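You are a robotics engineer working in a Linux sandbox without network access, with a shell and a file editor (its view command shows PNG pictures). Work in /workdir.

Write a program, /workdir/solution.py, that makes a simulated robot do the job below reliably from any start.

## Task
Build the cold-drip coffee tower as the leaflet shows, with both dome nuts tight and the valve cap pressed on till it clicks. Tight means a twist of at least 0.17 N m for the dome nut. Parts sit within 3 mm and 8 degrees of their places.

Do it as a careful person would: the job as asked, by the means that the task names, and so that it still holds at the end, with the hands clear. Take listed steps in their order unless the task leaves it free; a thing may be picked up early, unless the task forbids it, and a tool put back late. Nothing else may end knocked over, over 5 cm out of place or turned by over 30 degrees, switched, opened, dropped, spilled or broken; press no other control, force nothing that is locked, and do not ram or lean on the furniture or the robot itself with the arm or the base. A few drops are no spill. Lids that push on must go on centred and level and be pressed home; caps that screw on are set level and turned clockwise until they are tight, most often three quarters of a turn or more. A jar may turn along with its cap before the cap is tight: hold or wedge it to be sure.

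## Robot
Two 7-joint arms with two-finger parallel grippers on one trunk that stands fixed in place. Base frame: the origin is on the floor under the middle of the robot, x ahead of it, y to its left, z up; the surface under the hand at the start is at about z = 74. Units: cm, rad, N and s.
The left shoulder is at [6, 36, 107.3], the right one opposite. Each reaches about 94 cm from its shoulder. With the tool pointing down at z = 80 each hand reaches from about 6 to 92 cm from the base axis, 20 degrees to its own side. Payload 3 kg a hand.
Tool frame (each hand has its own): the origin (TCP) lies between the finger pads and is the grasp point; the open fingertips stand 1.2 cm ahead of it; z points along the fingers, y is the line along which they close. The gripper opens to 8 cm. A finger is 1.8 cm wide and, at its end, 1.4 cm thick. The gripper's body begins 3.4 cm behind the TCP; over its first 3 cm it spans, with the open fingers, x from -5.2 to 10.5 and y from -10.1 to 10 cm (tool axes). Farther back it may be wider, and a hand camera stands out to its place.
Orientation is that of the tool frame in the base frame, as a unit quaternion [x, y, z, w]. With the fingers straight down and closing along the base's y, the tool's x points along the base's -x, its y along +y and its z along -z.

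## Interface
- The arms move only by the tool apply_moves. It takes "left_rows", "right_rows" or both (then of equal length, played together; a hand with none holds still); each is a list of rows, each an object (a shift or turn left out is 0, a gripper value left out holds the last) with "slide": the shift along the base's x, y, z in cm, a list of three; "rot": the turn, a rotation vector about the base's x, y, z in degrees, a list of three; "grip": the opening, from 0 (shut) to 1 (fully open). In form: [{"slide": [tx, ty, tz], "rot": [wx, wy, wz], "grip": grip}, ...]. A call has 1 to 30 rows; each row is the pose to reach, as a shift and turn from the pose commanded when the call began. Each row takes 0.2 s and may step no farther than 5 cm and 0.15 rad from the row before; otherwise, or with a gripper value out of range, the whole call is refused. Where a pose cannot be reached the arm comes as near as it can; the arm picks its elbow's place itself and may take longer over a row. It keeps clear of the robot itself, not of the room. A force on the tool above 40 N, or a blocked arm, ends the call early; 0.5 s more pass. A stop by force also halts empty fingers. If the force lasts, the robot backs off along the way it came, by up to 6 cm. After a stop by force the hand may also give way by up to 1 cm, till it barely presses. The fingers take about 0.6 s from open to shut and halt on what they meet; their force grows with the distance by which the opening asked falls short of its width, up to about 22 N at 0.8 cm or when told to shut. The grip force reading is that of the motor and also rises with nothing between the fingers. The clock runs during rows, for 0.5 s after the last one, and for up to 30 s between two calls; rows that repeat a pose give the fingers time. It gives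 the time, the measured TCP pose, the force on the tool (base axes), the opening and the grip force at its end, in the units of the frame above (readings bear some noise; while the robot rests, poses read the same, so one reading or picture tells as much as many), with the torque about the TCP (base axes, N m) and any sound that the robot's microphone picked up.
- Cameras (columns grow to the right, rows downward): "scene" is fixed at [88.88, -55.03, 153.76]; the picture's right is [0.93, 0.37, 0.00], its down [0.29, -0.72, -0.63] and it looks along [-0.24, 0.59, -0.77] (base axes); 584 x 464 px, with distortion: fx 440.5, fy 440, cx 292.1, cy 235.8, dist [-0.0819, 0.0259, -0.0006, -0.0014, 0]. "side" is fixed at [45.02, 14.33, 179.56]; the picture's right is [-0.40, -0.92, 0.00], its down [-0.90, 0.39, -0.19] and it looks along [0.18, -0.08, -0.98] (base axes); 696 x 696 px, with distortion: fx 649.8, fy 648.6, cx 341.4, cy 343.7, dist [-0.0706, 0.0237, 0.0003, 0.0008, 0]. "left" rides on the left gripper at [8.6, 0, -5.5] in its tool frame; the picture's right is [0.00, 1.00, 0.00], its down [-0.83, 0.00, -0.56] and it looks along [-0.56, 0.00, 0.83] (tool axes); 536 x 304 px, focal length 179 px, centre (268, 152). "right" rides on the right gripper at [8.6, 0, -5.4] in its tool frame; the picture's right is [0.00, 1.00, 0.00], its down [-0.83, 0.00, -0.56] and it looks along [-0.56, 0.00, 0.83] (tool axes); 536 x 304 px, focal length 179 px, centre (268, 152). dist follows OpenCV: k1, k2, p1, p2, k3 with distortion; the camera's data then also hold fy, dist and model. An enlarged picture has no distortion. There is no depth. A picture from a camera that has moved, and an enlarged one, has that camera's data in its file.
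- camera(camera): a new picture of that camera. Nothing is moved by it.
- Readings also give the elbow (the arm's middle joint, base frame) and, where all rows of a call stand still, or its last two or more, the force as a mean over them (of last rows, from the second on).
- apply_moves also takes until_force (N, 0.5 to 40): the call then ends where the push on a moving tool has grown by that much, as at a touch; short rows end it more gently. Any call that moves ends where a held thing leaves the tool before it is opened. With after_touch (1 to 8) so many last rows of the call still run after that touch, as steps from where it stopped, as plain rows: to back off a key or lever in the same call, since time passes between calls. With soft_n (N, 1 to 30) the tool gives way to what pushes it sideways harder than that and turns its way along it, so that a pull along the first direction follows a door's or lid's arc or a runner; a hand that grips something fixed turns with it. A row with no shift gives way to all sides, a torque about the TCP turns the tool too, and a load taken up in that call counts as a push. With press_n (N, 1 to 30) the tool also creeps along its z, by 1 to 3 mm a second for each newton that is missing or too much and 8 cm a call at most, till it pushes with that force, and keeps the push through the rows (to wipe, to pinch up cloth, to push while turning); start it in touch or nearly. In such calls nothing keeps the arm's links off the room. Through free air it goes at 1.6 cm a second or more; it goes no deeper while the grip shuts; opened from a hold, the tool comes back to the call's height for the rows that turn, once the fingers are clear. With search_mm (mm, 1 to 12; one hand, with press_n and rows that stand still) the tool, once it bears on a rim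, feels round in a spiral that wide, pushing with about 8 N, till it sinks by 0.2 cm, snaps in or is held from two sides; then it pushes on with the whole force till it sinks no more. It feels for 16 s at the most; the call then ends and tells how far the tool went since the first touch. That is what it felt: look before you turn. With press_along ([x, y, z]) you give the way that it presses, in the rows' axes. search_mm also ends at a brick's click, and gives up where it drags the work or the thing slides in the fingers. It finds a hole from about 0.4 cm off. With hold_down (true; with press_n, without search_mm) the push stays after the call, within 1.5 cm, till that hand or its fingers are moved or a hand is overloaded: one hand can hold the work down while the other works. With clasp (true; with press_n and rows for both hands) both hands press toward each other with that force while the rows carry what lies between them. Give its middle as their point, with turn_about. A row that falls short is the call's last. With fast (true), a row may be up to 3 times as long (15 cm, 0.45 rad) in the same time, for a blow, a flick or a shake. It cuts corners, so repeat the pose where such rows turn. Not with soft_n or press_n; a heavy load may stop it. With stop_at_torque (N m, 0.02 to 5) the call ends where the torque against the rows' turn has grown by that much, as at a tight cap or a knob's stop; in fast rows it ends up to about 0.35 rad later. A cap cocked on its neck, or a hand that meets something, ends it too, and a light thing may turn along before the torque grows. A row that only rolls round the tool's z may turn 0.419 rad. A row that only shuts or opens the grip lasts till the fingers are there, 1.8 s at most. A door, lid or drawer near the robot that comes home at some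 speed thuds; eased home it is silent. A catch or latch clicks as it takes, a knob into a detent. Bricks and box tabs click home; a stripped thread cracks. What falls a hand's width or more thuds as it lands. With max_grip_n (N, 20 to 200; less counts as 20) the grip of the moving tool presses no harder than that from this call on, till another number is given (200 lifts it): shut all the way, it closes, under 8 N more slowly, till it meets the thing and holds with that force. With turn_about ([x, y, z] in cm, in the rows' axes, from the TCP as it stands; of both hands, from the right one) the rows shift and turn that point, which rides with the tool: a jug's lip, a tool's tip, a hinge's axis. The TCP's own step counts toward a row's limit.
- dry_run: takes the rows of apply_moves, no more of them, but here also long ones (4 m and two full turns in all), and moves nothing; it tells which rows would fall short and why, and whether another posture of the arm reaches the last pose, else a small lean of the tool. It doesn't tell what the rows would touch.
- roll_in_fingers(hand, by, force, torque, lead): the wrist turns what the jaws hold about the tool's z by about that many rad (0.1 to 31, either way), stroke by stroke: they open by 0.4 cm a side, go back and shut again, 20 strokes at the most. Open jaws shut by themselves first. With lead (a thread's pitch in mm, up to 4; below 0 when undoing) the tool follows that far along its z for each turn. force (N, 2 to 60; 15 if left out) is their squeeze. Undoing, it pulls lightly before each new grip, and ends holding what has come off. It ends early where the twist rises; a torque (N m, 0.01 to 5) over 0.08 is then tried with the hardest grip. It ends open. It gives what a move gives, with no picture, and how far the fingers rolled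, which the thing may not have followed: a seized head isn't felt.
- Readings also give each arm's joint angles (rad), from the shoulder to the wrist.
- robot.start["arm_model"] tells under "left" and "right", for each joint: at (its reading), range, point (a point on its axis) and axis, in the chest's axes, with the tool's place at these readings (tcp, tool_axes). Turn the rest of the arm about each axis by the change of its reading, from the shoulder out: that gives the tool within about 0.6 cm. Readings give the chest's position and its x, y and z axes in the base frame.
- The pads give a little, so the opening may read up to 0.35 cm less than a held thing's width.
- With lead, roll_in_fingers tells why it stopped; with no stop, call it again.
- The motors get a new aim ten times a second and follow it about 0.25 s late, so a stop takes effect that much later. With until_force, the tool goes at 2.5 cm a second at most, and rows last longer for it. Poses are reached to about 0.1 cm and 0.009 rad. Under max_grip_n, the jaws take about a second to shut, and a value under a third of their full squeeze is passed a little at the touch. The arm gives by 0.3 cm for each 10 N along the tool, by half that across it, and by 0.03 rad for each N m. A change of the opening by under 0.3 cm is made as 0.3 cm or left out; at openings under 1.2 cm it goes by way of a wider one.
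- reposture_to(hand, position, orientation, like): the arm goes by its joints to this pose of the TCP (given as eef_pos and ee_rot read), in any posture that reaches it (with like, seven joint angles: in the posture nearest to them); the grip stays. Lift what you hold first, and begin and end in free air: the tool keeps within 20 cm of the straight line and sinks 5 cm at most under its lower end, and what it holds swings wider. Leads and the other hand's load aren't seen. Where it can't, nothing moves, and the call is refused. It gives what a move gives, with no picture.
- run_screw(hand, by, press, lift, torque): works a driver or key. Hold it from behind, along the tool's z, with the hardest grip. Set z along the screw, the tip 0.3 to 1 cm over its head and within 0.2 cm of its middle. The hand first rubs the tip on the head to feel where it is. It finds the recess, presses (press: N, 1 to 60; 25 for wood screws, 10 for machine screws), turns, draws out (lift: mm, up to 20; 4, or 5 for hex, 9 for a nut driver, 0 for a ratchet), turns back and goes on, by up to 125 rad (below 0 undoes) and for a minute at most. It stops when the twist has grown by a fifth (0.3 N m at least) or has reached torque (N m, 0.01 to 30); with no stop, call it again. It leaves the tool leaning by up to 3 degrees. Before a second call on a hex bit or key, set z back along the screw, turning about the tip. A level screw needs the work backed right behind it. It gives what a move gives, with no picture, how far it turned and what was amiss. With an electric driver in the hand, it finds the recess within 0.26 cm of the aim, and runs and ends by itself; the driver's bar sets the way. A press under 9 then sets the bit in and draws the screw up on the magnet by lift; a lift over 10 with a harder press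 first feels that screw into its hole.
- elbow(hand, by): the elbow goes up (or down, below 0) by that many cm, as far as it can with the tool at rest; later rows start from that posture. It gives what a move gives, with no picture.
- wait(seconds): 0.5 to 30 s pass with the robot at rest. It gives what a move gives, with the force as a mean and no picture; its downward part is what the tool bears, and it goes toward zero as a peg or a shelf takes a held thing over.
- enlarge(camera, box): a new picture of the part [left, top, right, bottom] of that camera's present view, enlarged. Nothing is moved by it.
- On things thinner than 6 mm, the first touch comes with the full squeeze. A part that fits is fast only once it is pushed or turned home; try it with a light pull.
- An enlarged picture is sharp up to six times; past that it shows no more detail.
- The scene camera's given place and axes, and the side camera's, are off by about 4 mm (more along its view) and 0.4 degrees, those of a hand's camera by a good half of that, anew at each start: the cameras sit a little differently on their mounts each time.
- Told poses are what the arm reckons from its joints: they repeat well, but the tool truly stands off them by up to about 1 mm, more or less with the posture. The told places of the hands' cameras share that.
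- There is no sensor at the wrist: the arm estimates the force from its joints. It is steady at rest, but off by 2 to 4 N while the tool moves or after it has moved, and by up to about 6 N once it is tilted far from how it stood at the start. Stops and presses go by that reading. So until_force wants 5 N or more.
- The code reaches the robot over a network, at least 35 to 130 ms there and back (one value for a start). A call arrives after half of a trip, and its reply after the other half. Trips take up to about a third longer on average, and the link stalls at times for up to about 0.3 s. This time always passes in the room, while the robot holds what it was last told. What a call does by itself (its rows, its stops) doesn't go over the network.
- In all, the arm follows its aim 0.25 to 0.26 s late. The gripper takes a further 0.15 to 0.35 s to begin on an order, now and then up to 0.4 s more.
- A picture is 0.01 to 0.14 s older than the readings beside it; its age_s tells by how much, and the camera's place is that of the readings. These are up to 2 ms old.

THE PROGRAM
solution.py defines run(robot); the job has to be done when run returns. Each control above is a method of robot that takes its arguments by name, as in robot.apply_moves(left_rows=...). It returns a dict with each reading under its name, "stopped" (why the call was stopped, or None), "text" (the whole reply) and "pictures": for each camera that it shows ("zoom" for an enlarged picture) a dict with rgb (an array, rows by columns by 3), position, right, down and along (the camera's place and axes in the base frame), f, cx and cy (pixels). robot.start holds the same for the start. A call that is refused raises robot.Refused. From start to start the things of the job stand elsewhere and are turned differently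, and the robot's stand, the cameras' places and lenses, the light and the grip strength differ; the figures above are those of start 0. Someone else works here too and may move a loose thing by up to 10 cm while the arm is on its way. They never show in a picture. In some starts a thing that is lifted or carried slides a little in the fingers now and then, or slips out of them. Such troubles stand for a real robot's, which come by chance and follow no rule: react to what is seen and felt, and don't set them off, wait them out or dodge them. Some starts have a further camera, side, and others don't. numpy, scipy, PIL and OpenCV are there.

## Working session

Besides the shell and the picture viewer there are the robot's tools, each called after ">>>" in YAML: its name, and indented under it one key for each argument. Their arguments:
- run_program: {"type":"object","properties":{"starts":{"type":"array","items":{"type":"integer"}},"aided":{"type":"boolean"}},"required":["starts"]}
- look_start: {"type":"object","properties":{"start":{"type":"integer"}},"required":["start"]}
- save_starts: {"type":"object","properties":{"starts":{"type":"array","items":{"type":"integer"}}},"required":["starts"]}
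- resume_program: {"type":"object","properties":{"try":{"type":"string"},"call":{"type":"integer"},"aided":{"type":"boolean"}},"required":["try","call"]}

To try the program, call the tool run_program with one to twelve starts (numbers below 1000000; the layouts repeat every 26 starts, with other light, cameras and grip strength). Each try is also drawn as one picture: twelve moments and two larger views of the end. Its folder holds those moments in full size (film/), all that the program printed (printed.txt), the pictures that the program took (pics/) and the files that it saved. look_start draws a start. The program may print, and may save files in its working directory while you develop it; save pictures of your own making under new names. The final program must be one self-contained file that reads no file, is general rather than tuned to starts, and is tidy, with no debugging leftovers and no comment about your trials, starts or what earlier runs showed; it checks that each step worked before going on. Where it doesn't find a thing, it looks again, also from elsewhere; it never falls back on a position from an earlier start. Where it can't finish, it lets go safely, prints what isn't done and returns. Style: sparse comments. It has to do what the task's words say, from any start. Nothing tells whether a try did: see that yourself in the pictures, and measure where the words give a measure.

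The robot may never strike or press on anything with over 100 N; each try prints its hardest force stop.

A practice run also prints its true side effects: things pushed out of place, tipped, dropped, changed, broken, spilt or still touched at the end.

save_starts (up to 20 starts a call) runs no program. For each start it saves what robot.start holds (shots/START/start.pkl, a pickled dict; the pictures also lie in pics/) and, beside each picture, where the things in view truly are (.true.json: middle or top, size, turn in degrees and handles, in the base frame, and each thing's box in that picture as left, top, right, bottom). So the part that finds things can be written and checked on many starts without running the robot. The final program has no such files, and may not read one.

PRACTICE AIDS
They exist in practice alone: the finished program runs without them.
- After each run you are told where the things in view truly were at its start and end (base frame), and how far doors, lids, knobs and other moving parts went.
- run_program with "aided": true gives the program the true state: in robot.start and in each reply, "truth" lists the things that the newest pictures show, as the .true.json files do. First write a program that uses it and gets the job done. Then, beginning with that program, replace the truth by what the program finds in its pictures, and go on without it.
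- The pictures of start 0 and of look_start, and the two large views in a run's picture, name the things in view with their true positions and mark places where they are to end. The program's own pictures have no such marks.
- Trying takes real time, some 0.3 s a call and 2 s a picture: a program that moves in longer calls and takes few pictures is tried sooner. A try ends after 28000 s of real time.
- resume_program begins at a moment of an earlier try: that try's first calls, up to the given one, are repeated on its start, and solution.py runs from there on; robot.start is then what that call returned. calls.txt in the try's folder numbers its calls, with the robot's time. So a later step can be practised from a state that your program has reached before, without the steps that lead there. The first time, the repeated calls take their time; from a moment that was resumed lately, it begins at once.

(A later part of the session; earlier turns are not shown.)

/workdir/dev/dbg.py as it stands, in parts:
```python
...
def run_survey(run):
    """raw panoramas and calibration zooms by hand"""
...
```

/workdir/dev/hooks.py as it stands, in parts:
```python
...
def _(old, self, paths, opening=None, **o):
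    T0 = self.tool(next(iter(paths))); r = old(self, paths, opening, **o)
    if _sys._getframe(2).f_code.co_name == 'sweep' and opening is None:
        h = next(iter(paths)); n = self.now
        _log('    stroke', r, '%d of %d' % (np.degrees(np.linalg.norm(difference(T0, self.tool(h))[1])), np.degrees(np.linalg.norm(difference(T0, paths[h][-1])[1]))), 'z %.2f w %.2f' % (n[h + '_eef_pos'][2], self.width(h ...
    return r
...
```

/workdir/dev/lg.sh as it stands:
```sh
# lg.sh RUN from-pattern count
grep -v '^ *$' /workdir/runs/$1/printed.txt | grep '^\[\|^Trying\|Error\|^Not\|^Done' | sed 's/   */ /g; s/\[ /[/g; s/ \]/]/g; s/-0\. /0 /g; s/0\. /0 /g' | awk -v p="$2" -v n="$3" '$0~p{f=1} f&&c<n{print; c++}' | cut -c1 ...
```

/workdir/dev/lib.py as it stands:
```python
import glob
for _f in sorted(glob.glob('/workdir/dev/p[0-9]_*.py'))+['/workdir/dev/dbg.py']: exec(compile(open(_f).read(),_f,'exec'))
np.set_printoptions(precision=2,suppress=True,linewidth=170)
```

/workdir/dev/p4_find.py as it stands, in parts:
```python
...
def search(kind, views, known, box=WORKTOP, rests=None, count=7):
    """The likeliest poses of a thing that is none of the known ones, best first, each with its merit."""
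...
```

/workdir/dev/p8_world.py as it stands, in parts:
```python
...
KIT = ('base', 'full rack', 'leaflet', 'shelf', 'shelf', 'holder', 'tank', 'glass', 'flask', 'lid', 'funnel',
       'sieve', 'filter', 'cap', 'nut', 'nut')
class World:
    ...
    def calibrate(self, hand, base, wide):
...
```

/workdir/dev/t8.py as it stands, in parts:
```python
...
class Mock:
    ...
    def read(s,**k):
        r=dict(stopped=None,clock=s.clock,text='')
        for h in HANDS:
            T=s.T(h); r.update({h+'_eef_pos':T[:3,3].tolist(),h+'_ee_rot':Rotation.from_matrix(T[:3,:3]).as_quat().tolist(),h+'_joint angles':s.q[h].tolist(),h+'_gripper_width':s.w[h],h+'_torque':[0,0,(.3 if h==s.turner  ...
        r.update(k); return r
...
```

>>> run_program:
  starts: [2,4,9,10,0,5]
  aided: true

```text
start 2: the program ran to its end; ended at 1392 s after 960 calls; force stops 1, the hardest at 44 N; side effects: dt knob is still touched; picture: runs/021_start2/film.png
truly, at the start (base frame, cm): tower base middle [68.0, -3.4, 76.1], turned 8.0 degrees; lower post middle [74.7, -19.5, 81.8], turned -97.0 degrees; upper post middle [73.6, -28.6, 81.1], turned -97.0 degrees; tower shelf middle [48.9, -28.2, 76.0], turned -76.0 degrees; lower post middle [74.1, -24.0, 81.8], turned -97.0 degrees; upper post middle [73.0, -33.1, 81.1], turned -97.0 degrees; tower shelf middle [59.5, -27.3, 76.0], turned -82.0 degrees; coffee flask middle [58.9, 21.9, 77.9], turned -152.0 degrees; flask funnel middle [56.7, 9.0, 74.8], turned -153.0 degrees; brew glass middle [71.0, 36.0, 78.2], turned -16.0 degrees; water tank middle [44.1, 16.4, 78.8], turned 52.0 degrees; filter disc middle [42.5, -13.3, 76.2], turned -153.0 degrees; drip sieve middle [49.9, 26.3, 74.7], turned 80.0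 degrees; valve needle middle [72.3, -37.8, 79.8], turned -97.0 degrees; tank lid middle [46.2, 0.5, 74.8], turned -66.0 degrees; dome nut middle [53.4, -13.0, 74.9], turned 112.0 degrees
truly, at the end (base frame, cm): tower base middle [68.0, -3.4, 76.1], turned 8.0 degrees; lower post middle [74.7, -2.9, 83.7], turned -82.0 degrees; upper post middle [74.9, -3.8, 95.1], turned -82.0 degrees; tower shelf middle [68.2, -5.2, 99.6], turned 7.0 degrees; lower post middle [61.3, -4.6, 83.7], turned -83.0 degrees; upper post middle [61.4, -5.6, 95.1], turned -83.0 degrees; tower shelf middle [68.1, -4.1, 88.4], turned 8.0 degrees; coffee flask middle [67.9, -3.4, 80.2], turned -175.0 degrees; flask funnel middle [67.9, -3.4, 84.1], turned -175.0 degrees; brew glass middle [68.2, -4.3, 90.6], turned -54.0 degrees; water tank middle [68.3, -5.6, 102.4], turned 6.0 degrees; filter disc middle [68.2, -4.3, 91.8], turned -131.0 degrees; drip sieve middle [68.3, -4.5, 95.0], turned 59.0 degrees; valve needle middle [68.3, -6.2, 104.1], turned -77.0 degrees; tank lid middle [53.4, -25.6, 75.9], turned -59.0 degrees; dome nut middle [74.9, -4.5, 101.1], turned 102.0 degrees
                                                                                                                                                                                                                                                                                                                                                                                                                                                                                                                                                                                                                                                                                                                                                                                                                                                                                                                                                                                                                                                                                                                                                                                                                                                              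                                                                                                                                                                                                                                                                                                                                                                                                                                                                                                                                                                                                                                                                                                                                                                                                                                                                                                                                                                                                                                                                                                                                                                                                                                                                                                  
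[960 1392s] END tower 16 real 1496

start 4: the program ran to its end; ended at 1342 s after 900 calls; force stops 0; side effects: none; picture: runs/021_start4/film.png
truly, at the start (base frame, cm): tower base middle [63.6, -1.6, 76.1], turned -90.0 degrees; lower post middle [72.6, -15.9, 81.8], turned -83.0 degrees; upper post middle [73.8, -25.1, 81.1], turned -83.0 degrees; tower shelf middle [52.6, -23.5, 76.0], turned -95.0 degrees; lower post middle [73.2, -20.5, 81.8], turned -83.0 degrees; upper post middle [74.4, -29.6, 81.1], turned -83.0 degrees; tower shelf middle [61.6, -24.3, 76.0], turned -95.0 degrees; coffee flask middle [42.1, 14.0, 77.9], turned -54.0 degrees; flask funnel middle [60.8, 29.9, 74.8], turned 71.0 degrees; brew glass middle [79.9, 28.1, 78.2], turned -130.0 degrees; water tank middle [74.5, 2.0, 78.8], turned -141.0 degrees; filter disc middle [50.2, -3.4, 76.2], turned -53.0 degrees; drip sieve middle [52.3, 25.5, 74.7], turned 169.0 degrees; valve needle middle [75.0, -34.3, 79.8], turned -83.0 degrees; tank lid middle [51.9, 7.5, 74.8], turned 29.0 degrees; dome nut middle [44.6, -20.7, 74.9], turned -128.0 degrees
truly, at the end (base frame, cm): tower base middle [63.5, -1.6, 76.1], turned -90.0 degrees; lower post middle [63.5, 5.2, 83.6], turned -90.0 degrees; upper post middle [63.6, 5.1, 95.1], turned -90.0 degrees; tower shelf middle [63.6, -1.6, 88.4], turned -90.0 degrees; lower post middle [63.6, -8.4, 83.6], turned -90.0 degrees; upper post middle [63.5, -8.4, 95.1], turned -90.0 degrees; tower shelf middle [63.5, -1.6, 99.6], turned -90.0 degrees; coffee flask middle [63.5, -1.7, 80.2], turned -84.0 degrees; flask funnel middle [63.5, -1.7, 84.1], turned 39.0 degrees; brew glass middle [63.6, -1.7, 90.6],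 turned -160.0 degrees; water tank middle [63.6, -1.7, 102.4], turned -156.0 degrees; filter disc middle [63.6, -1.7, 91.7], turned -50.0 degrees; drip sieve middle [63.6, -1.7, 94.9], turned 154.0 degrees; valve needle middle [63.6, -1.7, 104.2], turned -63.0 degrees; tank lid middle [63.6, -1.7, 107.3], turned 44.0 degrees; dome nut middle [63.6, 5.1, 101.1], turned -156.0 degrees
                                                                                                                                                                                                                                                                                                                                                                                                                                                                                                                                                                                                                                                                                                                                                                                                                                                                                                                                                                                                                                                                                                                                                                                                                                                                                                                                                                                                                                                                                                                                                                                                                                                                                                                                                                                                                                                                                                                                                                                                                                                                                              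                                                                                                                                                                                                                                                                                                                                                                                                                                                                  
[900 1342s] END tower 17 real 1456

start 9: the program ran to its end; ended at 1171 s after 838 calls; force stops 0; side effects: none; picture: runs/021_start9/film.png
truly, at the start (base frame, cm): tower base middle [62.5, 2.0, 76.1], turned 85.0 degrees; lower post middle [74.7, -17.3, 81.8], turned -99.0 degrees; upper post middle [73.3, -26.4, 81.1], turned -99.0 degrees; tower shelf middle [50.7, -26.1, 76.0], turned -92.0 degrees; lower post middle [74.0, -21.8, 81.8], turned -99.0 degrees; upper post middle [72.6, -30.9, 81.1], turned -99.0 degrees; tower shelf middle [59.7, -26.5, 76.0], turned -92.0 degrees; coffee flask middle [58.7, 22.1, 77.9], turned -144.0 degrees; flask funnel middle [51.0, -1.5, 74.8], turned -169.0 degrees; brew glass middle [87.6, 20.5, 78.2], turned 27.0 degrees; water tank middle [75.6, -6.1, 78.8], turned 45.0 degrees; filter disc middle [50.2, 27.4, 76.2], turned -166.0 degrees; drip sieve middle [45.4, 9.3, 74.7], turned 47.0 degrees; valve needle middle [71.9, -35.6, 79.8], turned -99.0 degrees; tank lid middle [43.5, 18.5, 74.8], turned 67.0 degrees; dome nut middle [58.2, -13.1, 74.9], turned -117.0 degrees
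truly, at the end (base frame, cm): tower base middle [62.5, 2.0, 76.1], turned 85.0 degrees; lower post middle [63.1, 8.8, 83.6], turned -95.0 degrees; upper post middle [63.1, 8.8, 95.1], turned -95.0 degrees; tower shelf middle [62.5, 2.0, 99.6], turned -95.0 degrees; lower post middle [61.9, -4.7, 83.6], turned -95.0 degrees; upper post middle [61.9, -4.7, 95.1], turned -95.0 degrees; tower shelf middle [62.5, 2.0, 88.4], turned -95.0 degrees; coffee flask middle [62.5, 2.1, 80.2], turned -164.0 degrees; flask funnel middle [62.6, 2.1, 84.1], turned -158.0 degrees; brew glass middle [62.6, 2.1, 90.6], turned 7.0 degrees; water tank middle [75.4, 1.3, 76.9], turned 158.0 degrees; filter disc middle [62.5, 2.1, 91.7], turned 174.0 degrees; drip sieve middle [62.5, 2.0, 94.9], turned 27.0 degrees; valve needle middle [71.9, -35.6, 79.8], turned -99.0 degrees; tank lid middle [43.5, 18.5, 74.8], turned 67.0 degrees; dome nut middle [61.9, -4.7, 101.1], turned -148.0 degrees
                                                                                                                                                                                                                                                                                                                                                                                                                                                                                                                                                                                                                                                                                                                                                                                                                                                                                                                                                                                                                                                                                                                                                                                                                                                                                                                                                                                                                                                                   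                                                                                                                                                                                                                                                                                                                                                                                                                                                                                                                                                                                                                                                                                                                                                                                                                                                                                                                                                                                                                                                                                             
[838 1171s] END tower 13 real 1372

start 10: the program ran to its end; ended at 1349 s after 947 calls; force stops 0; side effects: dt lid is still touched; picture: runs/021_start10/film.png
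truly, at the start (base frame, cm): tower base middle [63.4, -3.1, 76.1], turned 22.0 degrees; lower post middle [75.4, -18.8, 81.8], turned -90.0 degrees; upper post middle [75.4, -28.0, 81.1], turned -90.0 degrees; tower shelf middle [53.7, -47.3, 74.6], turned -8.0 degrees; lower post middle [75.4, -23.4, 81.8], turned -90.0 degrees; upper post middle [75.4, -32.6, 81.1], turned -90.0 degrees; tower shelf middle [65.4, -30.7, 76.0], turned -90.0 degrees; coffee flask middle [67.0, 26.6, 77.9], turned -17.0 degrees; flask funnel middle [54.8, 25.3, 74.8], turned 146.0 degrees; brew glass middle [81.2, 27.6, 76.6], turned -1.0 degrees; water tank middle [81.5, 7.2, 79.6], turned -87.0 degrees; filter disc middle [54.9, -20.8, 76.2], turned -173.0 degrees; drip sieve middle [47.6, -13.1, 74.7], turned -17.0 degrees; valve needle middle [75.4, -37.3, 79.8], turned -90.0 degrees; tank lid middle [56.0, 15.3, 74.8], turned 128.0 degrees; dome nut middle [48.1, 3.7, 74.9], turned -78.0 degrees
truly, at the end (base frame, cm): tower base middle [63.4, -3.1, 76.1], turned 22.0 degrees; lower post middle [57.1, -5.6, 83.6], turned -68.0 degrees; upper post middle [69.7, -0.6, 95.1], turned -69.0 degrees; tower shelf middle [63.5, -3.1, 88.4], turned 21.0 degrees; lower post middle [69.7, -0.6, 83.6], turned -68.0 degrees; upper post middle [57.2, -5.6, 95.1], turned -68.0 degrees; tower shelf middle [63.5, -3.1, 99.6], turned 21.0 degrees; coffee flask middle [63.5, -3.1, 80.2], turned -41.0 degrees; flask funnel middle [63.5, -3.2, 84.1], turned 123.0 degrees; brew glass middle [63.5, -3.2, 90.6], turned 45.0 degrees; water tank middle [63.5, -3.2, 102.4], turned -94.0 degrees; filter disc middle [63.5, -3.1, 91.7], turned -162.0 degrees; drip sieve middle [63.5, -3.2, 94.9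], turned -16.0 degrees; valve needle middle [63.4, -2.7, 104.2], turned -54.0 degrees; tank lid middle [63.3, -2.8, 112.8], turned 104.0 degrees; dome nut middle [57.2, -5.6, 101.1], turned -93.0 degrees
                                                                                                                                                                                                                                                                                                                                                                                                                                                                                                                                                                                                                                                                                                                                                                                                                                                                                                                                                                                                                                                                                                                                                                                                                                                                                                                                                                                                                                                                                                                                                                                                                                                                                                                                                                                                                                                                                                                                                                                                                                                                                                                                                                                                                                                                                   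                                                                                                                                                                                                                                                                             
[947 1349s] END tower 15 real 1478

start 0: the program ran to its end; ended at 595 s after 528 calls; force stops 0; side effects: none; picture: runs/021_start0/film.png
truly, at the start (base frame, cm): tower base middle [70.5, -0.6, 76.1], turned 21.0 degrees; lower post middle [77.8, -12.9, 81.8], turned -91.0 degrees; upper post middle [77.6, -22.1, 81.1], turned -91.0 degrees; tower shelf middle [57.0, -25.2, 76.0], turned -97.0 degrees; lower post middle [77.7, -17.5, 81.8], turned -91.0 degrees; upper post middle [77.5, -26.7, 81.1], turned -91.0 degrees; tower shelf middle [65.9, -26.3, 76.0], turned -97.0 degrees; coffee flask middle [47.3, 14.9, 77.9], turned 23.0 degrees; flask funnel middle [57.4, 24.4, 74.8], turned 174.0 degrees; brew glass middle [89.7, 31.2, 78.2], turned 161.0 degrees; water tank middle [60.9, 38.9, 78.8], turned 109.0 degrees; filter disc middle [53.1, -8.9, 76.2], turned -58.0 degrees; drip sieve middle [69.2, 12.7, 74.7], turned 142.0 degrees; valve needle middle [77.4, -31.4, 79.8], turned -91.0 degrees; tank lid middle [76.4, 40.6, 74.8], turned 73.0 degrees; dome nut middle [45.7, 6.3, 74.9], turned -2.0 degrees
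truly, at the end (base frame, cm): tower base middle [70.5, -0.6, 76.1], turned 21.0 degrees; lower post middle [76.8, 1.9, 83.7], turned 21.0 degrees; upper post middle [64.2, -3.1, 95.1], turned -69.0 degrees; tower shelf middle [70.6, -0.6, 88.4], turned -159.0 degrees; lower post middle [64.2, -3.1, 83.7], turned -69.0 degrees; upper post middle [76.8, 1.9, 95.1], turned -159.0 degrees; tower shelf middle [70.5, -0.6, 99.6], turned -159.0 degrees; coffee flask middle [70.6, -0.6, 80.2], turned 29.0 degrees; flask funnel middle [70.5, -0.6, 84.1], turned 166.0 degrees; brew glass middle [70.5, -0.7, 90.6], turned 138.0 degrees; water tank middle [60.9, 38.9, 78.8], turned 109.0 degrees; filter disc middle [70.5, -0.6, 91.8], turned -39.0 degrees; drip sieve middle [70.6, -0.7, 95.0], turned 134.0 degrees; valve needle middle [77.4, -31.4, 79.8], turned -91.0 degrees; tank lid middle [76.4, 40.6, 74.8], turned 73.0 degrees; dome nut middle [45.7, 6.3, 74.9], turned -2.0 degrees
                                                                                                                                                                                                                                                                                                                                                                                                                                                                                                                                                                                                                                                                                                                                                                                                                                                                                                                                                                                                                                                                                                                                                                                                                                                                                                                                                                                                                                                            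                                                                                                                                                                                                                                                                                                                                                                                                                                                                                                                                                                                                                                                                                                                                                                                                                                                                                                                                                                                                                                                                                                      
[528 595s] END tower 11 real 518

start 5: the program did not end by itself; ended at 77 s after 66 calls; force stops 0; side effects: none; picture: runs/021_start5/film.png
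truly, at the start (base frame, cm): tower base middle [64.6, -0.7, 76.1], turned -92.0 degrees; lower post middle [74.4, -19.7, 81.8], turned -88.0 degrees; upper post middle [74.7, -28.9, 81.1], turned -88.0 degrees; tower shelf middle [48.2, -36.7, 75.6], turned -98.0 degrees; lower post middle [74.5, -24.3, 81.8], turned -88.0 degrees; upper post middle [74.8, -33.5, 81.1], turned -88.0 degrees; tower shelf middle [56.4, -29.6, 76.0], turned -95.0 degrees; coffee flask middle [47.9, 0.5, 77.9], turned 47.0 degrees; flask funnel middle [61.5, 35.1, 74.8], turned -74.0 degrees; brew glass middle [56.9, 24.9, 78.2], turned -19.0 degrees; water tank middle [77.8, -2.0, 78.8], turned -124.0 degrees; filter disc middle [49.5, -10.6, 76.2], turned -177.0 degrees; drip sieve middle [50.3, 11.7, 74.7], turned -8.0 degrees; valve needle middle [75.0, -38.2, 79.8], turned -88.0 degrees; tank lid middle [48.4, 20.2, 74.8], turned -77.0 degrees; dome nut middle [55.5, -6.8, 74.9], turned 57.0 degrees
truly, at the end (base frame, cm): tower base middle [64.6, -0.7, 76.1], turned -92.0 degrees; lower post middle [74.4, -19.7, 81.8], turned -88.0 degrees; upper post middle [74.7, -28.9, 81.1], turned -88.0 degrees; tower shelf middle [48.2, -36.7, 75.6], turned -98.0 degrees; lower post middle [74.5, -24.3, 81.8], turned -88.0 degrees; upper post middle [74.8, -33.5, 81.1], turned -88.0 degrees; tower shelf middle [56.4, -29.6, 76.0], turned -95.0 degrees; coffee flask middle [47.9, 0.5, 77.9], turned 47.0 degrees; flask funnel middle [61.5, 35.1, 74.8], turned -74.0 degrees; brew glass middle [56.9, 24.9, 78.2], turned -19.0 degrees; water tank middle [77.8, -2.0, 78.8], turned -124.0 degrees; filter disc middle [49.5, -10.6, 76.2], turned -177.0 degrees; drip sieve middle [50.3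, 11.7, 74.7], turned -8.0 degrees; valve needle middle [75.0, -38.2, 79.8], turned -88.0 degrees; tank lid middle [48.4, 20.2, 74.8], turned -77.0 degrees; dome nut middle [55.5, -6.8, 74.9], turned 57.0 degrees
[51 23s]     search base [(0.87, [64.7, -0.3, 76.0], 0)]
[51 23s]     search full rack [(0.9, [74.8, -28.5, 81.4], 0), (0.51, [34.4, -0.8, 81.4], 0)]
[51 23s]     search leaflet [(0.93, [93.9, -5.1, 86.9], 60), (0.64, [94.1, -13.1, 86.9], 60)]
[51 23s]     search shelf [(0.79, [56.5, -29.3, 76.0], 1), (0.75, [56.5, -29.3, 76.0], 0)]
[51 23s]     search shelf [(0.75, [48.4, -36.4, 75.6], 6), (0.71, [48.4, -36.4, 75.4], 16)]
[51 23s]     search holder [(0.68, [70.0, 22.1, 75.7], 0), (0.22, [69.9, 31.2, 75.8], 0)]
[51 23s]     search tank [(0.76, [77.6, -2.0, 79.6], 0), (0.33, [93.3, -52.1, 77.4], 53)]
[51 23s]     search glass [(0.93, [56.7, 24.8, 78.7], 0), (0.6, [47.3, 0.5, 77.9], 0)]
[51 23s]     search flask [(0.61, [48.0, 0.2, 77.8], 0), (0.26, [91.6, -51.1, 77.8], 0)]
[51 23s]     search lid [(0.73, [48.3, 20.3, 74.8], 0), (0.46, [61.4, 35.1, 74.8], 0)]
[51 23s]     search funnel [(0.8, [61.2, 35.4, 74.8], 0), (0.62, [50.3, 11.5, 74.8], 0)]
[51 23s]     search sieve [(0.76, [50.3, 11.7, 74.7], 0), (0.43, [87.4, 12.8, 74.7], 0)]
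[51 23s]     search filter [(0.96, [49.4, -10.3, 76.2], 0), (0.38, [87.8, -24.7, 76.2], 0)]
[51 23s]     search cap [(0.87, [39.9, 10.6, 74.9], 0), (0.54, [82.0, -55.1, 74.9], 0)]
[51 23s]     search nut [(1.2, [39.5, -37.2, 74.9], 0), (0.92, [55.5, -6.5, 74.9], 0)]
[51 23s]     search nut [(0.92, [55.5, -6.5, 74.9], 0), (0.55, [55.9, 46.8, 74.9], 0)]
```

```bash
cd /workdir; tail -c 400 runs/021_start5/printed.txt; ls runs/021_start5; tail -3 runs/021_start5/calls.txt; for s in 2 4 9 10 0; do echo "== $s"; grep -h 'TROUBLE\|apply_moves\|Error' runs/021_start$s/printed.txt | cut -c1-260 | head -8; done
```

```text
.7, 74.7], 0), (0.43, [87.4, 12.8, 74.7], 0)]
[51 23s]     search filter [(0.96, [49.4, -10.3, 76.2], 0), (0.38, [87.8, -24.7, 76.2], 0)]
[51 23s]     search cap [(0.87, [39.9, 10.6, 74.9], 0), (0.54, [82.0, -55.1, 74.9], 0)]
[51 23s]     search nut [(1.2, [39.5, -37.2, 74.9], 0), (0.92, [55.5, -6.5, 74.9], 0)]
[51 23s]     search nut [(0.92, [55.5, -6.5, 74.9], 0), (0.55, [55.9, 46.8, 74.9], 0)]
calls.txt
film
film.png
pics
printed.txt
solution.py
64 75.3 s apply_moves
65 76.9 s reposture_to
66 76.9 s enlarge
== 2
[817 1247s]    apply_moves ['stops so far: 1, the hardest at 44 N', 'stopped in row 1 (right hand): the force on the tool passed its limit at 44 N (the readings are from after the stop); the commanded pose is now the measured one']
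[817 1247s] TROUBLE ('stopped in row 1 (right hand): the force on the tool passed its limit at 44 N (the readings are from after the stop); the commanded pose is now the measured one',) run>build>do_step>set_on>insert>settle>move>play
[818 1250s]    apply_moves ['heard: thud', 'stops so far: 1, the hardest at 44 N']
[819 1252s]    apply_moves ['stops so far: 1, the hardest at 44 N']
[820 1254s]    apply_moves ['stops so far: 1, the hardest at 44 N']
[823 1256s]    apply_moves ['stops so far: 1, the hardest at 44 N']
[824 1256s]    apply_moves ['stops so far: 1, the hardest at 44 N']
[825 1257s]    apply_moves ['stops so far: 1, the hardest at 44 N']
== 4
[214 258s] TROUBLE ('the lower post does not go into its seat',) _run_module_as_main>_run_code><module>>run>build>do_step>set_on>insert
[894 1333s]    apply_moves ['heard: snap', "stopped in row 7 (left hand): the force on the tool changed by as much as was asked; the commanded pose now lies on the row's line, as far along as the tool got"]
== 9
[735 1108s] TROUBLE ('the tank is no longer where it was',) run>build>do_step>set_on>pick>grasp
[788 1140s] TROUBLE ('no way is found to bring the tank to its place',) _run_module_as_main>_run_code><module>>run>build>do_step
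[838 1171s] TROUBLE ('no way is found to bring the tank to its place',) _run_module_as_main>_run_code><module>>run>build>do_step
    if _L['troubles'] > _MAX_TROUBLES: raise SystemError('too many troubles')
SystemError: too many troubles
== 10
[286 380s] TROUBLE ('the filter is not in the fingers',) run>build>do_step>set_on>pick>grasp
[863 1266s] TROUBLE ('the lid does not go into its seat',) _run_module_as_main>_run_code><module>>run>build>do_step>set_on>insert
[947 1349s] TROUBLE ('the lid does not go into its seat',) _run_module_as_main>_run_code><module>>run>build>do_step>set_on>insert
    if _L['troubles'] > _MAX_TROUBLES: raise SystemError('too many troubles')
SystemError: too many troubles
== 0
[428 527s] TROUBLE ('no way is found to bring the nut to its place',) _run_module_as_main>_run_code><module>>run>build>do_step
[478 558s] TROUBLE ('no way is found to bring the nut to its place',) _run_module_as_main>_run_code><module>>run>build>do_step
[528 595s] TROUBLE ('no way is found to bring the nut to its place',) _run_module_as_main>_run_code><module>>run>build>do_step
    if _L['troubles'] > _MAX_TROUBLES: raise SystemError('too many troubles')
SystemError: too many troubles
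```

View /workdir/runs/021_start4/film.png

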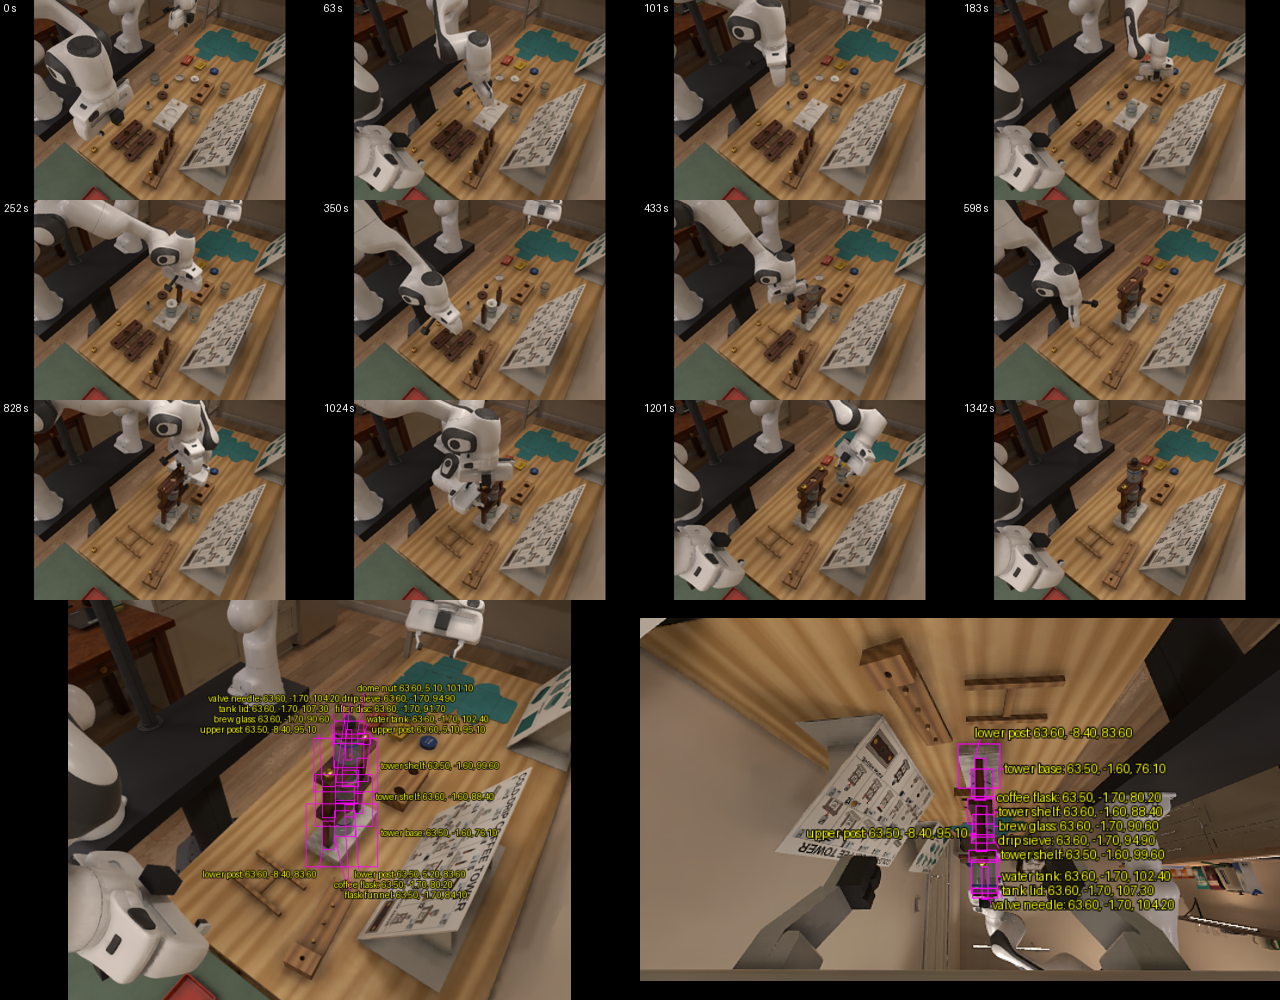

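```bash
cd /workdir; free -m | head -3; cat /sys/fs/cgroup/memory.max /sys/fs/cgroup/memory.peak /sys/fs/cgroup/memory.events 2>/dev/null | head; dmesg 2>/dev/null | tail -3; nproc; cat > dev/tmp.py <<'E'
exec(open('/workdir/dev/lib.py').read())
import resource
m=lambda:print(resource.getrusage(0).ru_maxrss//1024,end=' ')
m(); wide,close=run_survey('021_start5'); m(); V=wide['left']+wide['right']; K=[]
for k in KIT:
    K.append(search(k,V,K)[0][1]); m()
calibrate(K[0],close['left']+wide['left'],K[1:]); m()
E
python3 dev/tmp.py; echo; sh dev/lg.sh 021_start4 'STEP 2' 400 | grep -v 'stroke' | sed -n '1,24p' | cut -c1-170
```

```text
               total        used        free      shared  buff/cache   available
Mem:            3984         346        3551          13         312        3638
Swap:              0           0           0
2
79 171 458 525 546 564 567 567 604 621 635 635 635 635 675 675 675 675 685 
[140 203s] STEP 2 lower post real 254
[140 203s] pick lower post [72.69 -15.96 81.85] tilt 0 right cost 0.4 lean 0/0 hold [0 0 10.6] to [63.5 5.23 76.72]
[143 206s] refit lower post v2 merit 0.91 share 0.65 moved [0.04 -0.07 0.] ERR [0.13 -0.14 0.05] tilt 0.0/0 yaw 1.2
[147 211s] feel 10 met False left [-0.03 0.03 0.01] F [0.6, -0.8, 2.2]
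[154 216s] held lower post shares [68, 59, 64, 61, 57, 55, 55, 48, 53] slid(tool) [-0.05 -0.04 0.02] swung [-0.49 -0.45 -0.29] w 1.92 v2 ERR [0.14 -0.14 -0.03] tilt 0.7/1
[157 221s] track_base base v1 share 0.68 moved [0.19 -0.07 -0.] turn [0 0 -0.09] ERR [0.09 -0.04 -0.08] tilt 0.0/0 yaw -0.0
[159 221s] held lower post shares [81, 68, 74, 81, 69, 65, 63, 64, 54] slid(tool) [-0.05 0.01 0.03] swung [0.06 0.23 -0.9] w 1.92 v2 ERR [0.06 -0.1 -0.02] tilt 0.2/0 yaw 
[159 221s] track base v2 share 0.75 moved [0.02 0 0.] turn [0 0 0.12] ERR [0.11 -0.05 -0.08] tilt 0.0/0 yaw 0.1
[162 223s] held lower post shares [76, 76, 64, 69, 65, 61, 58, 58, 55] slid(tool) [-0.05 -0.02 -0.01] swung [-0.06 0.32 -0.72] w 1.92 v2 ERR [0.1 -0.08 -0.02] tilt 0.2/0 
[162 223s] track base v2 share 0.73 moved [-0.01 0.02 0.] turn [0 0 -0.] ERR [0.11 -0.03 -0.08] tilt 0.0/0 yaw 0.1
[166 227s] feel 8 met True left [0.01 0.04 1.78] F [1.0, -1.1, 0.3]
[168 227s] held lower post shares [67, 61, 62, 61, 58, 56, 54, 58, 55] slid(tool) [0 0 -0.01] swung [-0.05 -0.05 -0.44] w 1.92 v2 ERR [0.1 0 -0.04] tilt 0.2/0 yaw 2.6
[171 229s] held lower post shares [74, 73, 64, 67, 64, 59, 54, 58, 55] slid(tool) [-0.02 0.01 0.03] swung [0.04 0.08 -0.46] w 1.92 v2 ERR [0.08 -0.05 -0.05] tilt 0.3/0 ya
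[171 229s] track base v2 share 0.74 moved [0.01 -0.01 -0.] turn [0 0 -0.02] ERR [0.11 -0.03 -0.08] tilt 0.0/0 yaw 0.1
[175 233s] feel 8 met True left [0.07 -0.03 1.79] F [0.1, -1.8, 0.2]
[177 233s] held lower post shares [64, 58, 55, 58, 55, 53, 52, 52, 51] slid(tool) [-0.01 0.01 -0.03] swung [-0.03 -0.27 -0.23] w 1.92 v2 ERR [0.05 -0.02 -0.01] tilt 0.5/0
[180 234s] held lower post shares [72, 72, 63, 65, 62, 57, 53, 56, 54] slid(tool) [-0.01 -0.01 0.06] swung [0.03 0.36 -0.37] w 1.92 v2 ERR [0.06 0.03 -0.08] tilt 0.3/0 ya
[180 234s] track base v2 share 0.75 moved [-0.01 0 -0.] turn [0 0 0.02] ERR [0.11 -0.03 -0.08] tilt 0.0/0 yaw 0.1
[184 239s] feel 8 met True left [-0.03 0.07 1.81] F [0.5, -1.9, 1.6]
[186 239s] held lower post shares [60, 54, 52, 55, 51, 48, 49, 48, 49] slid(tool) [0 0.01 -0.03] swung [-0.21 -0.01 -0.18] w 1.92 v2 ERR [0.1 -0.06 -0.08] tilt 0.4/0 yaw 
[189 240s] held lower post shares [71, 70, 59, 63, 59, 55, 51, 50, 51] slid(tool) [-0.01 -0.01 -0.01] swung [0.11 -0.1 -0.23] w 1.92 v2 ERR [0.07 0 -0.06] tilt 0.4/0 yaw 
[189 240s] track base v2 share 0.74 moved [0.01 -0.02 0.] turn [0 0 -0.] ERR [0.11 -0.06 -0.08] tilt 0.0/0 yaw 0.1
[193 245s] feel 8 met True left [0.05 0.03 1.52] F [1.9, -2.9, -0.6]
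[195 245s] held lower post shares [67, 64, 58, 57, 57, 57, 54, 53, 54] slid(tool) [0 0 -0.03] swung [0.07 -1.08 -0.22] w 1.92 v2 ERR [0.12 0.05 0.03] tilt 1.3/1 yaw 4.7
```

```bash
cd /workdir; sh dev/lg.sh 021_start2 'STEP 11' 400 | grep -v 'refit\|recheck\|search\|feel 10' | sed 's/shares \[[^]]*\]//; s/helper F/hF/' | awk '!/stroke/ || ++n%4==0 || /True/' | head -84 | cut -c1-165
```

```text
[457 538s] STEP 11 nut real 467
[457 538s] pick nut [53.34 -12.96 74.86] tilt 0 right cost 4.1 lean 0/0 hold [0 0 1.65] to [74.64 -2.46 100.12]
[470 556s] held nut  slid(tool) [-0.02 -0.01 -0.1] swung [0.04 -0.04 -0.] w 2.43 v2 ERR [-0.02 0.21 0.07] tilt 0.1/0
[475 568s] track upper post v2 share 0.59 moved [0.01 -0.08 -0.] turn [0.17 0.13 -0.75] ERR [0 -0.01 -0.08] tilt 0.1/0 yaw -0.9
[485 584s] track_base base v1 share 0.00 moved [0 0 0.] turn [0 0 0.] ERR [-0.1 0.05 -0.08] tilt 0.0/0 yaw -0.5
[487 584s] held nut  slid(tool) [-0.01 -0.01 -0.03] swung [0.05 0.01 -0.] w 2.43 v2 ERR [-0.05 0.13 -0.01] tilt 0.3/0
[487 584s] track upper post v2 share 0.54 moved [0.05 -0.04 -0.] turn [0.05 0.35 0.22] ERR [-0.01 0 -0.08] tilt 0.4/0 yaw 0.7
[490 585s] held nut  slid(tool) [0 -0.01 0.11] swung [0.06 0.02 -0.] w 2.43 v2 ERR [-0.08 0.11 0.02] tilt 0.4/1
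[490 585s] track upper post v2 share 0.59 moved [0 0 -0.] turn [-0.06 0.03 -0.2] ERR [-0.01 0 -0.08] tilt 0.4/0 yaw 0.5
[494 589s] feel 8 met True left [-0.03 0.04 1.18] F [0.4, -0.3, 0.3]
[494 589s] free turn -1 20
[494 589s] free turn 1 170
[507 631s] stroke False 162 of 162 z 102.21 w 2.43 F [1.0, -3.0, -0.4] Tz -0.05 hF [-1.4, 3.0, 1.9] Tz -0.23
[523 690s] stroke False 161 of 161 z 102.07 w 2.39 F [1.9, -2.3, 2.6] Tz 0.04 hF [-1.2, 2.5, 0.9] Tz -0.3
[539 750s] stroke False 162 of 162 z 101.87 w 2.43 F [1.1, -0.7, 0.0] Tz 0.13 hF [-0.4, 2.7, 0.2] Tz -0.33
[551 789s] stroke True 42 of 161 z 101.83 w 2.39 F [-0.5, -0.3, -1.3] Tz -0.04 hF [0.5, 3.3, 0.4] Tz -0.36
[555 794s] stroke True 18 of 161 z 101.78 w 2.39 F [1.3, -2.0, 0.4] Tz -0.11 hF [-0.4, 2.1, 1.2] Tz -0.13
[559 799s] stroke True 2 of 162 z 101.80 w 2.43 F [1.1, -1.7, -1.7] Tz -0.02 hF [-0.3, 1.7, 1.8] Tz -0.12
[563 804s] stroke True 18 of 161 z 101.76 w 2.39 F [1.2, -2.0, -1.1] Tz -0.03 hF [-0.6, 1.4, 1.2] Tz 0.0
[575 821s] verify nut v2 share 0.65 moved [0 -0.1 -0.07] turn [0.67 0.4 0.] ERR [0.03 0.01 -0.15] tilt 0.8/0
[576 825s] STEP 12 nut real 902
[576 825s] pick nut [40.97 -38.37 74.86] tilt 0 right cost 4.6 lean 0/0 hold [0 0 1.65] to [61.16 -4.23 100.12]
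[590 840s] held nut  slid(tool) [-0.01 0.01 0.] swung [-0.05 0.04 0.] w 2.43 v2 
[596 854s] track upper post v2 share 0.61 moved [0.07 -0.12 -0.] turn [0.2 -0.01 -0.68] ERR [0.04 -0.01 -0.08] tilt 0.1/0 yaw 0.2
[603 866s] track_base base v1 share 0.92 moved [0.07 0 0.] turn [0 0 0.06] ERR [-0.03 0.05 -0.08] tilt 0.0/0 yaw -0.5
[604 866s] held nut  slid(tool) [-0.01 0 -0.] swung [-0.02 0.02 0.] w 2.43 v1 
[604 866s] track upper post v1 share 0.41 moved [0 0.01 -0.] turn [-0.1 0 -0.11] ERR [0.13 -0.03 -0.08] tilt 0.1/0 yaw 0.4
[606 867s] held nut  slid(tool) [-0.02 0 -0.02] swung [-0.02 0.03 0.] w 2.43 v1 
[606 867s] track upper post v1 share 0.53 moved [-0.08 -0.04 -0.] turn [0.18 -0.45 -0.02] ERR [0.05 -0.06 -0.08] tilt 0.5/0 yaw 0.4
[610 871s] feel 8 met True left [0.04 0.07 1.22] F [1.0, -1.8, -0.2]
[610 871s] free turn -1 170
[610 871s] free turn 1 75
[611 876s] stroke False 162 of 162 z 102.46 w 2.43 F [2.1, 1.7, -0.7] Tz 0.06 hF [-1.2, 0.7, 1.6] Tz -0.52
[627 925s] stroke True 11 of 161 z 102.35 w 2.39 F [2.2, -0.8, 0.5] Tz -0.02 hF [-1.4, 2.1, 0.6] Tz -0.35
[643 974s] stroke False 162 of 162 z 102.16 w 2.43 F [2.9, 2.8, 1.2] Tz 0.07 hF [-1.9, 1.3, 1.4] Tz -0.5
[659 1032s] stroke False 162 of 162 z 101.88 w 2.39 F [1.5, -0.1, -0.5] Tz 0.0 hF [-1.4, 1.9, 0.8] Tz -0.31
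[667 1058s] stroke True 59 of 162 z 101.84 w 2.43 F [-1.2, -2.2, 0.0] Tz 0.03 hF [0.3, 2.4, 1.2] Tz -0.33
[671 1065s] stroke True 18 of 162 z 101.88 w 2.39 F [-0.1, -1.2, -0.6] Tz -0.16 hF [0.0, 3.4, 0.7] Tz -0.3
[675 1070s] stroke True 25 of 162 z 101.84 w 2.39 F [1.4, -0.7, -1.1] Tz -0.12 hF [-0.7, 2.6, 1.1] Tz -0.18
[679 1076s] stroke True 29 of 162 z 101.83 w 2.39 F [2.6, -0.9, -1.3] Tz -0.07 hF [-2.0, 3.1, 0.6] Tz -0.19
[693 1102s] verify nut v2 share 0.72 moved [0.08 0.04 -0.06] turn [-0.23 0.22 0.] 
[694 1105s] STEP 13 tank real 1318
[694 1105s] pick tank [43.98 16.34 78.8] tilt 0 right cost 0.3 lean 0/0 hold [0 0 8.] to [67.97 -3.35 97.52]
[709 1123s] held tank  slid(tool) [-0.03 0.08 -0.] swung [-0.11 -0.36 0.] w 5.74 v2 ERR [-0.05 0.01 -0.09] tilt 0.4/0
[712 1129s] track_base base v1 share 0.73 moved [0.04 -0.05 0.] turn [0 0 0.07] ERR [0.01 0 -0.08] tilt 0.0/0 yaw -0.4
[714 1129s] held tank  slid(tool) [0.04 0.02 0.] swung [-0.1 0.11 -0.] w 5.74 v2 ERR [-0.09 -0.07 -0.12] tilt 0.2/1
[714 1129s] track shelf v2 share 0.59 moved [-0.11 -0.03 0.] turn [-0.06 0.3 -0.53] ERR [-0.03 -0.02 -0.08] tilt 0.2/0 yaw -0.1
[717 1130s] held tank  slid(tool) [0.03 0.01 0.01] swung [0.14 -0.17 0.] w 5.74 v2 ERR [-0.04 -0.02 -0.15] tilt 0.5/0
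[717 1130s] track shelf v2 share 0.60 moved [0.03 -0.03 -0.] turn [0.02 0 -0.11] ERR [0 -0.05 -0.08] tilt 0.2/0 yaw -0.2
[721 1137s] feel 8 met True left [0 -0.02 0.49] F [0.4, -1.5, -1.2]
[725 1140s] verify tank v2 share 0.45 moved [0.02 0.03 -0.01] turn [-0.53 0.13 0.] ERR [0.02 -0.02 -0.09] tilt 0.5/0
[726 1143s] STEP 14 needle real 1340
[726 1143s] pick needle [72.34 -37.88 79.8] tilt 0 right cost 1.1 lean 0/0 hold [0 0 10.2] to [68.01 -3.4 98.72]
[740 1156s] held needle  slid(tool) [0 0.01 0.08] swung [-0.21 1.45 -0.] w 1.14 v2 ERR [-0.21 -0.35 -0.09] tilt 1.6/0
[743 1162s] track_base base v1 share 0.55 moved [0.03 0.03 0.] turn [0 0 -0.1] ERR [0.05 0.03 -0.08] tilt 0.0/0 yaw -0.5
[745 1162s] held needle  slid(tool) [-0.02 -0.05 0.01] swung [1.03 -0.34 -0.] w 1.14 v2 ERR [0.03 -0.36 -0.15] tilt 1.4/2
[745 1162s] track tank v2 share 0.49 moved [-0.03 -0.12 -0.] turn [-0.53 0.03 0.] ERR [0.02 -0.12 -0.08] tilt 1.1/0
[748 1163s] held needle  slid(tool) [0 0 0.01] swung [0.18 0.41 -0.] w 1.14 v2 ERR [0.09 -0.43 -0.12] tilt 0.5/1
[748 1163s] track tank v2 share 0.50 moved [0.05 -0.05 -0.] turn [-0.12 -0.09 0.] ERR [0.07 -0.17 -0.08] tilt 1.2/0
[752 1173s] feel 8 met True left [-0.02 0.01 0.47] F [0.9, -2.7, -1.0]
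[756 1176s] verify needle v2 share 0.46 moved [0.13 0.12 -0.15] turn [-1.14 1.02 0.] ERR [0.1 0.31 -0.23] tilt 1.5/6
[757 1180s] STEP 15 lid real 1360
[757 1180s] pick lid [46.08 0.43 74.8] tilt 0 right cost 0.9 lean 0/0 hold [0 0 1.95] to [68.05 -3.37 106.42]
[770 1195s] held lid  slid(tool) [0.01 0.03 0.11] swung [0.38 0.23 -0.] w 5.66 v2 ERR [0.12 -0.03 -0.12] tilt 0.8/0
[773 1200s] track_base base v1 share 0.55 moved [-0.03 0.18 0.] turn [0 0 0.13] ERR [0.02 0.21 -0.08] tilt 0.0/0 yaw -0.4
[775 1200s] held lid  slid(tool) [-0.06 0 -0.01] swung [-0.24 0.73 0.01] w 5.66 v2 ERR [0.04 -0.1 -0.07] tilt 0.7/1
[775 1200s] track needle v2 share 0.49 moved [-0.19 0.07 -0.] turn [-0.46 -0.77 0.] ERR [-0.12 0.56 -0.08] tilt 1.6/6
[775 1200s] track tank v2 share 0.49 moved [-0.05 -0.08 0.] turn [0.36 -0.07 -0.] ERR [-0.02 -0.07 -0.08] tilt 0.8/0
[778 1202s] held lid  slid(tool) [0.01 0 0.05] swung [-0.16 0.01 0.] w 5.66 v2 ERR [0.02 -0.06 -0.11] tilt 0.4/1
[778 1202s] track needle v2 share 0.51 moved [0.02 -0.04 0.] turn [0.21 0.11 0.] ERR [-0.1 0.52 -0.08] tilt 1.4/6
[778 1202s] track tank v2 share 0.46 moved [0.03 -0.12 0.] turn [0.05 -0.01 0.] ERR [0.01 -0.18 -0.08] tilt 0.8/0
[782 1207s] feel 8 met True left [0.02 0 1.46] F [-0.7, -1.2, -0.6]
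[784 1207s] held lid  slid(tool) [-0.02 0.01 1.11] swung [-0.05 -3.32 -0.01] w 5.40 v2 ERR [0.14 0.37 -1.43] tilt 3.2/75
[788 1211s] verify lid v2 share 0.36 moved [-0.04 -0.04 -0.14] turn [3.19 0.58 -0.01] ERR [-0.01 -0.48 -1.62] tilt 3.2/82
[789 1215s] STEP 16 cap real 1381
[789 1215s] pick cap [53.47 -4.23 74.9] tilt 0 right cost 2.1 lean 10/10 hold [0 0 1.75] to [68.02 -3.19 108.52]
[805 1236s] held cap  slid(tool) [-0.01 0 -0.] swung [-0.05 0.1 0.01] w 2.39 v2 
[809 1243s] track_base base v1 share 0.65 moved [-0.03 -0.21 0.] turn [0 0 -0.05] ERR [-0.02 -0.01 -0.08] tilt 0.0/0 yaw -0.4
[811 1243s] held cap  slid(tool) [0 0 0.09] swung [0.03 -0.02 -0.01] w 2.39 v2 
[811 1243s] track needle v2 share 0.36 moved [0.02 -0.01 -0.] turn [-0.05 -0.14 0.] ERR [-0.02 0.3 -0.08] tilt 1.5/6
[814 1245s] held cap  slid(tool) [-0.04 0 -0.06] swung [0.02 -0.03 -0.] w 2.39 v2 
[814 1245s] track needle v2 share 0.33 moved [0.09 -0.03 0.] turn [0.14 0.22 -0.] ERR [-0.03 0.37 -0.08] tilt 1.4/8
[817 1247s] apply_moves ['stops so far: 1, the hardest at 44 N', 'stopped in row 1 (right hand): the force on the tool passed its limit at 44 N (the readings are fro
[817 1247s] TROUBLE ('stopped in row 1 (right hand): the force on the tool passed its limit at 44 N (the readings are from after the stop); the commanded pose is now
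```

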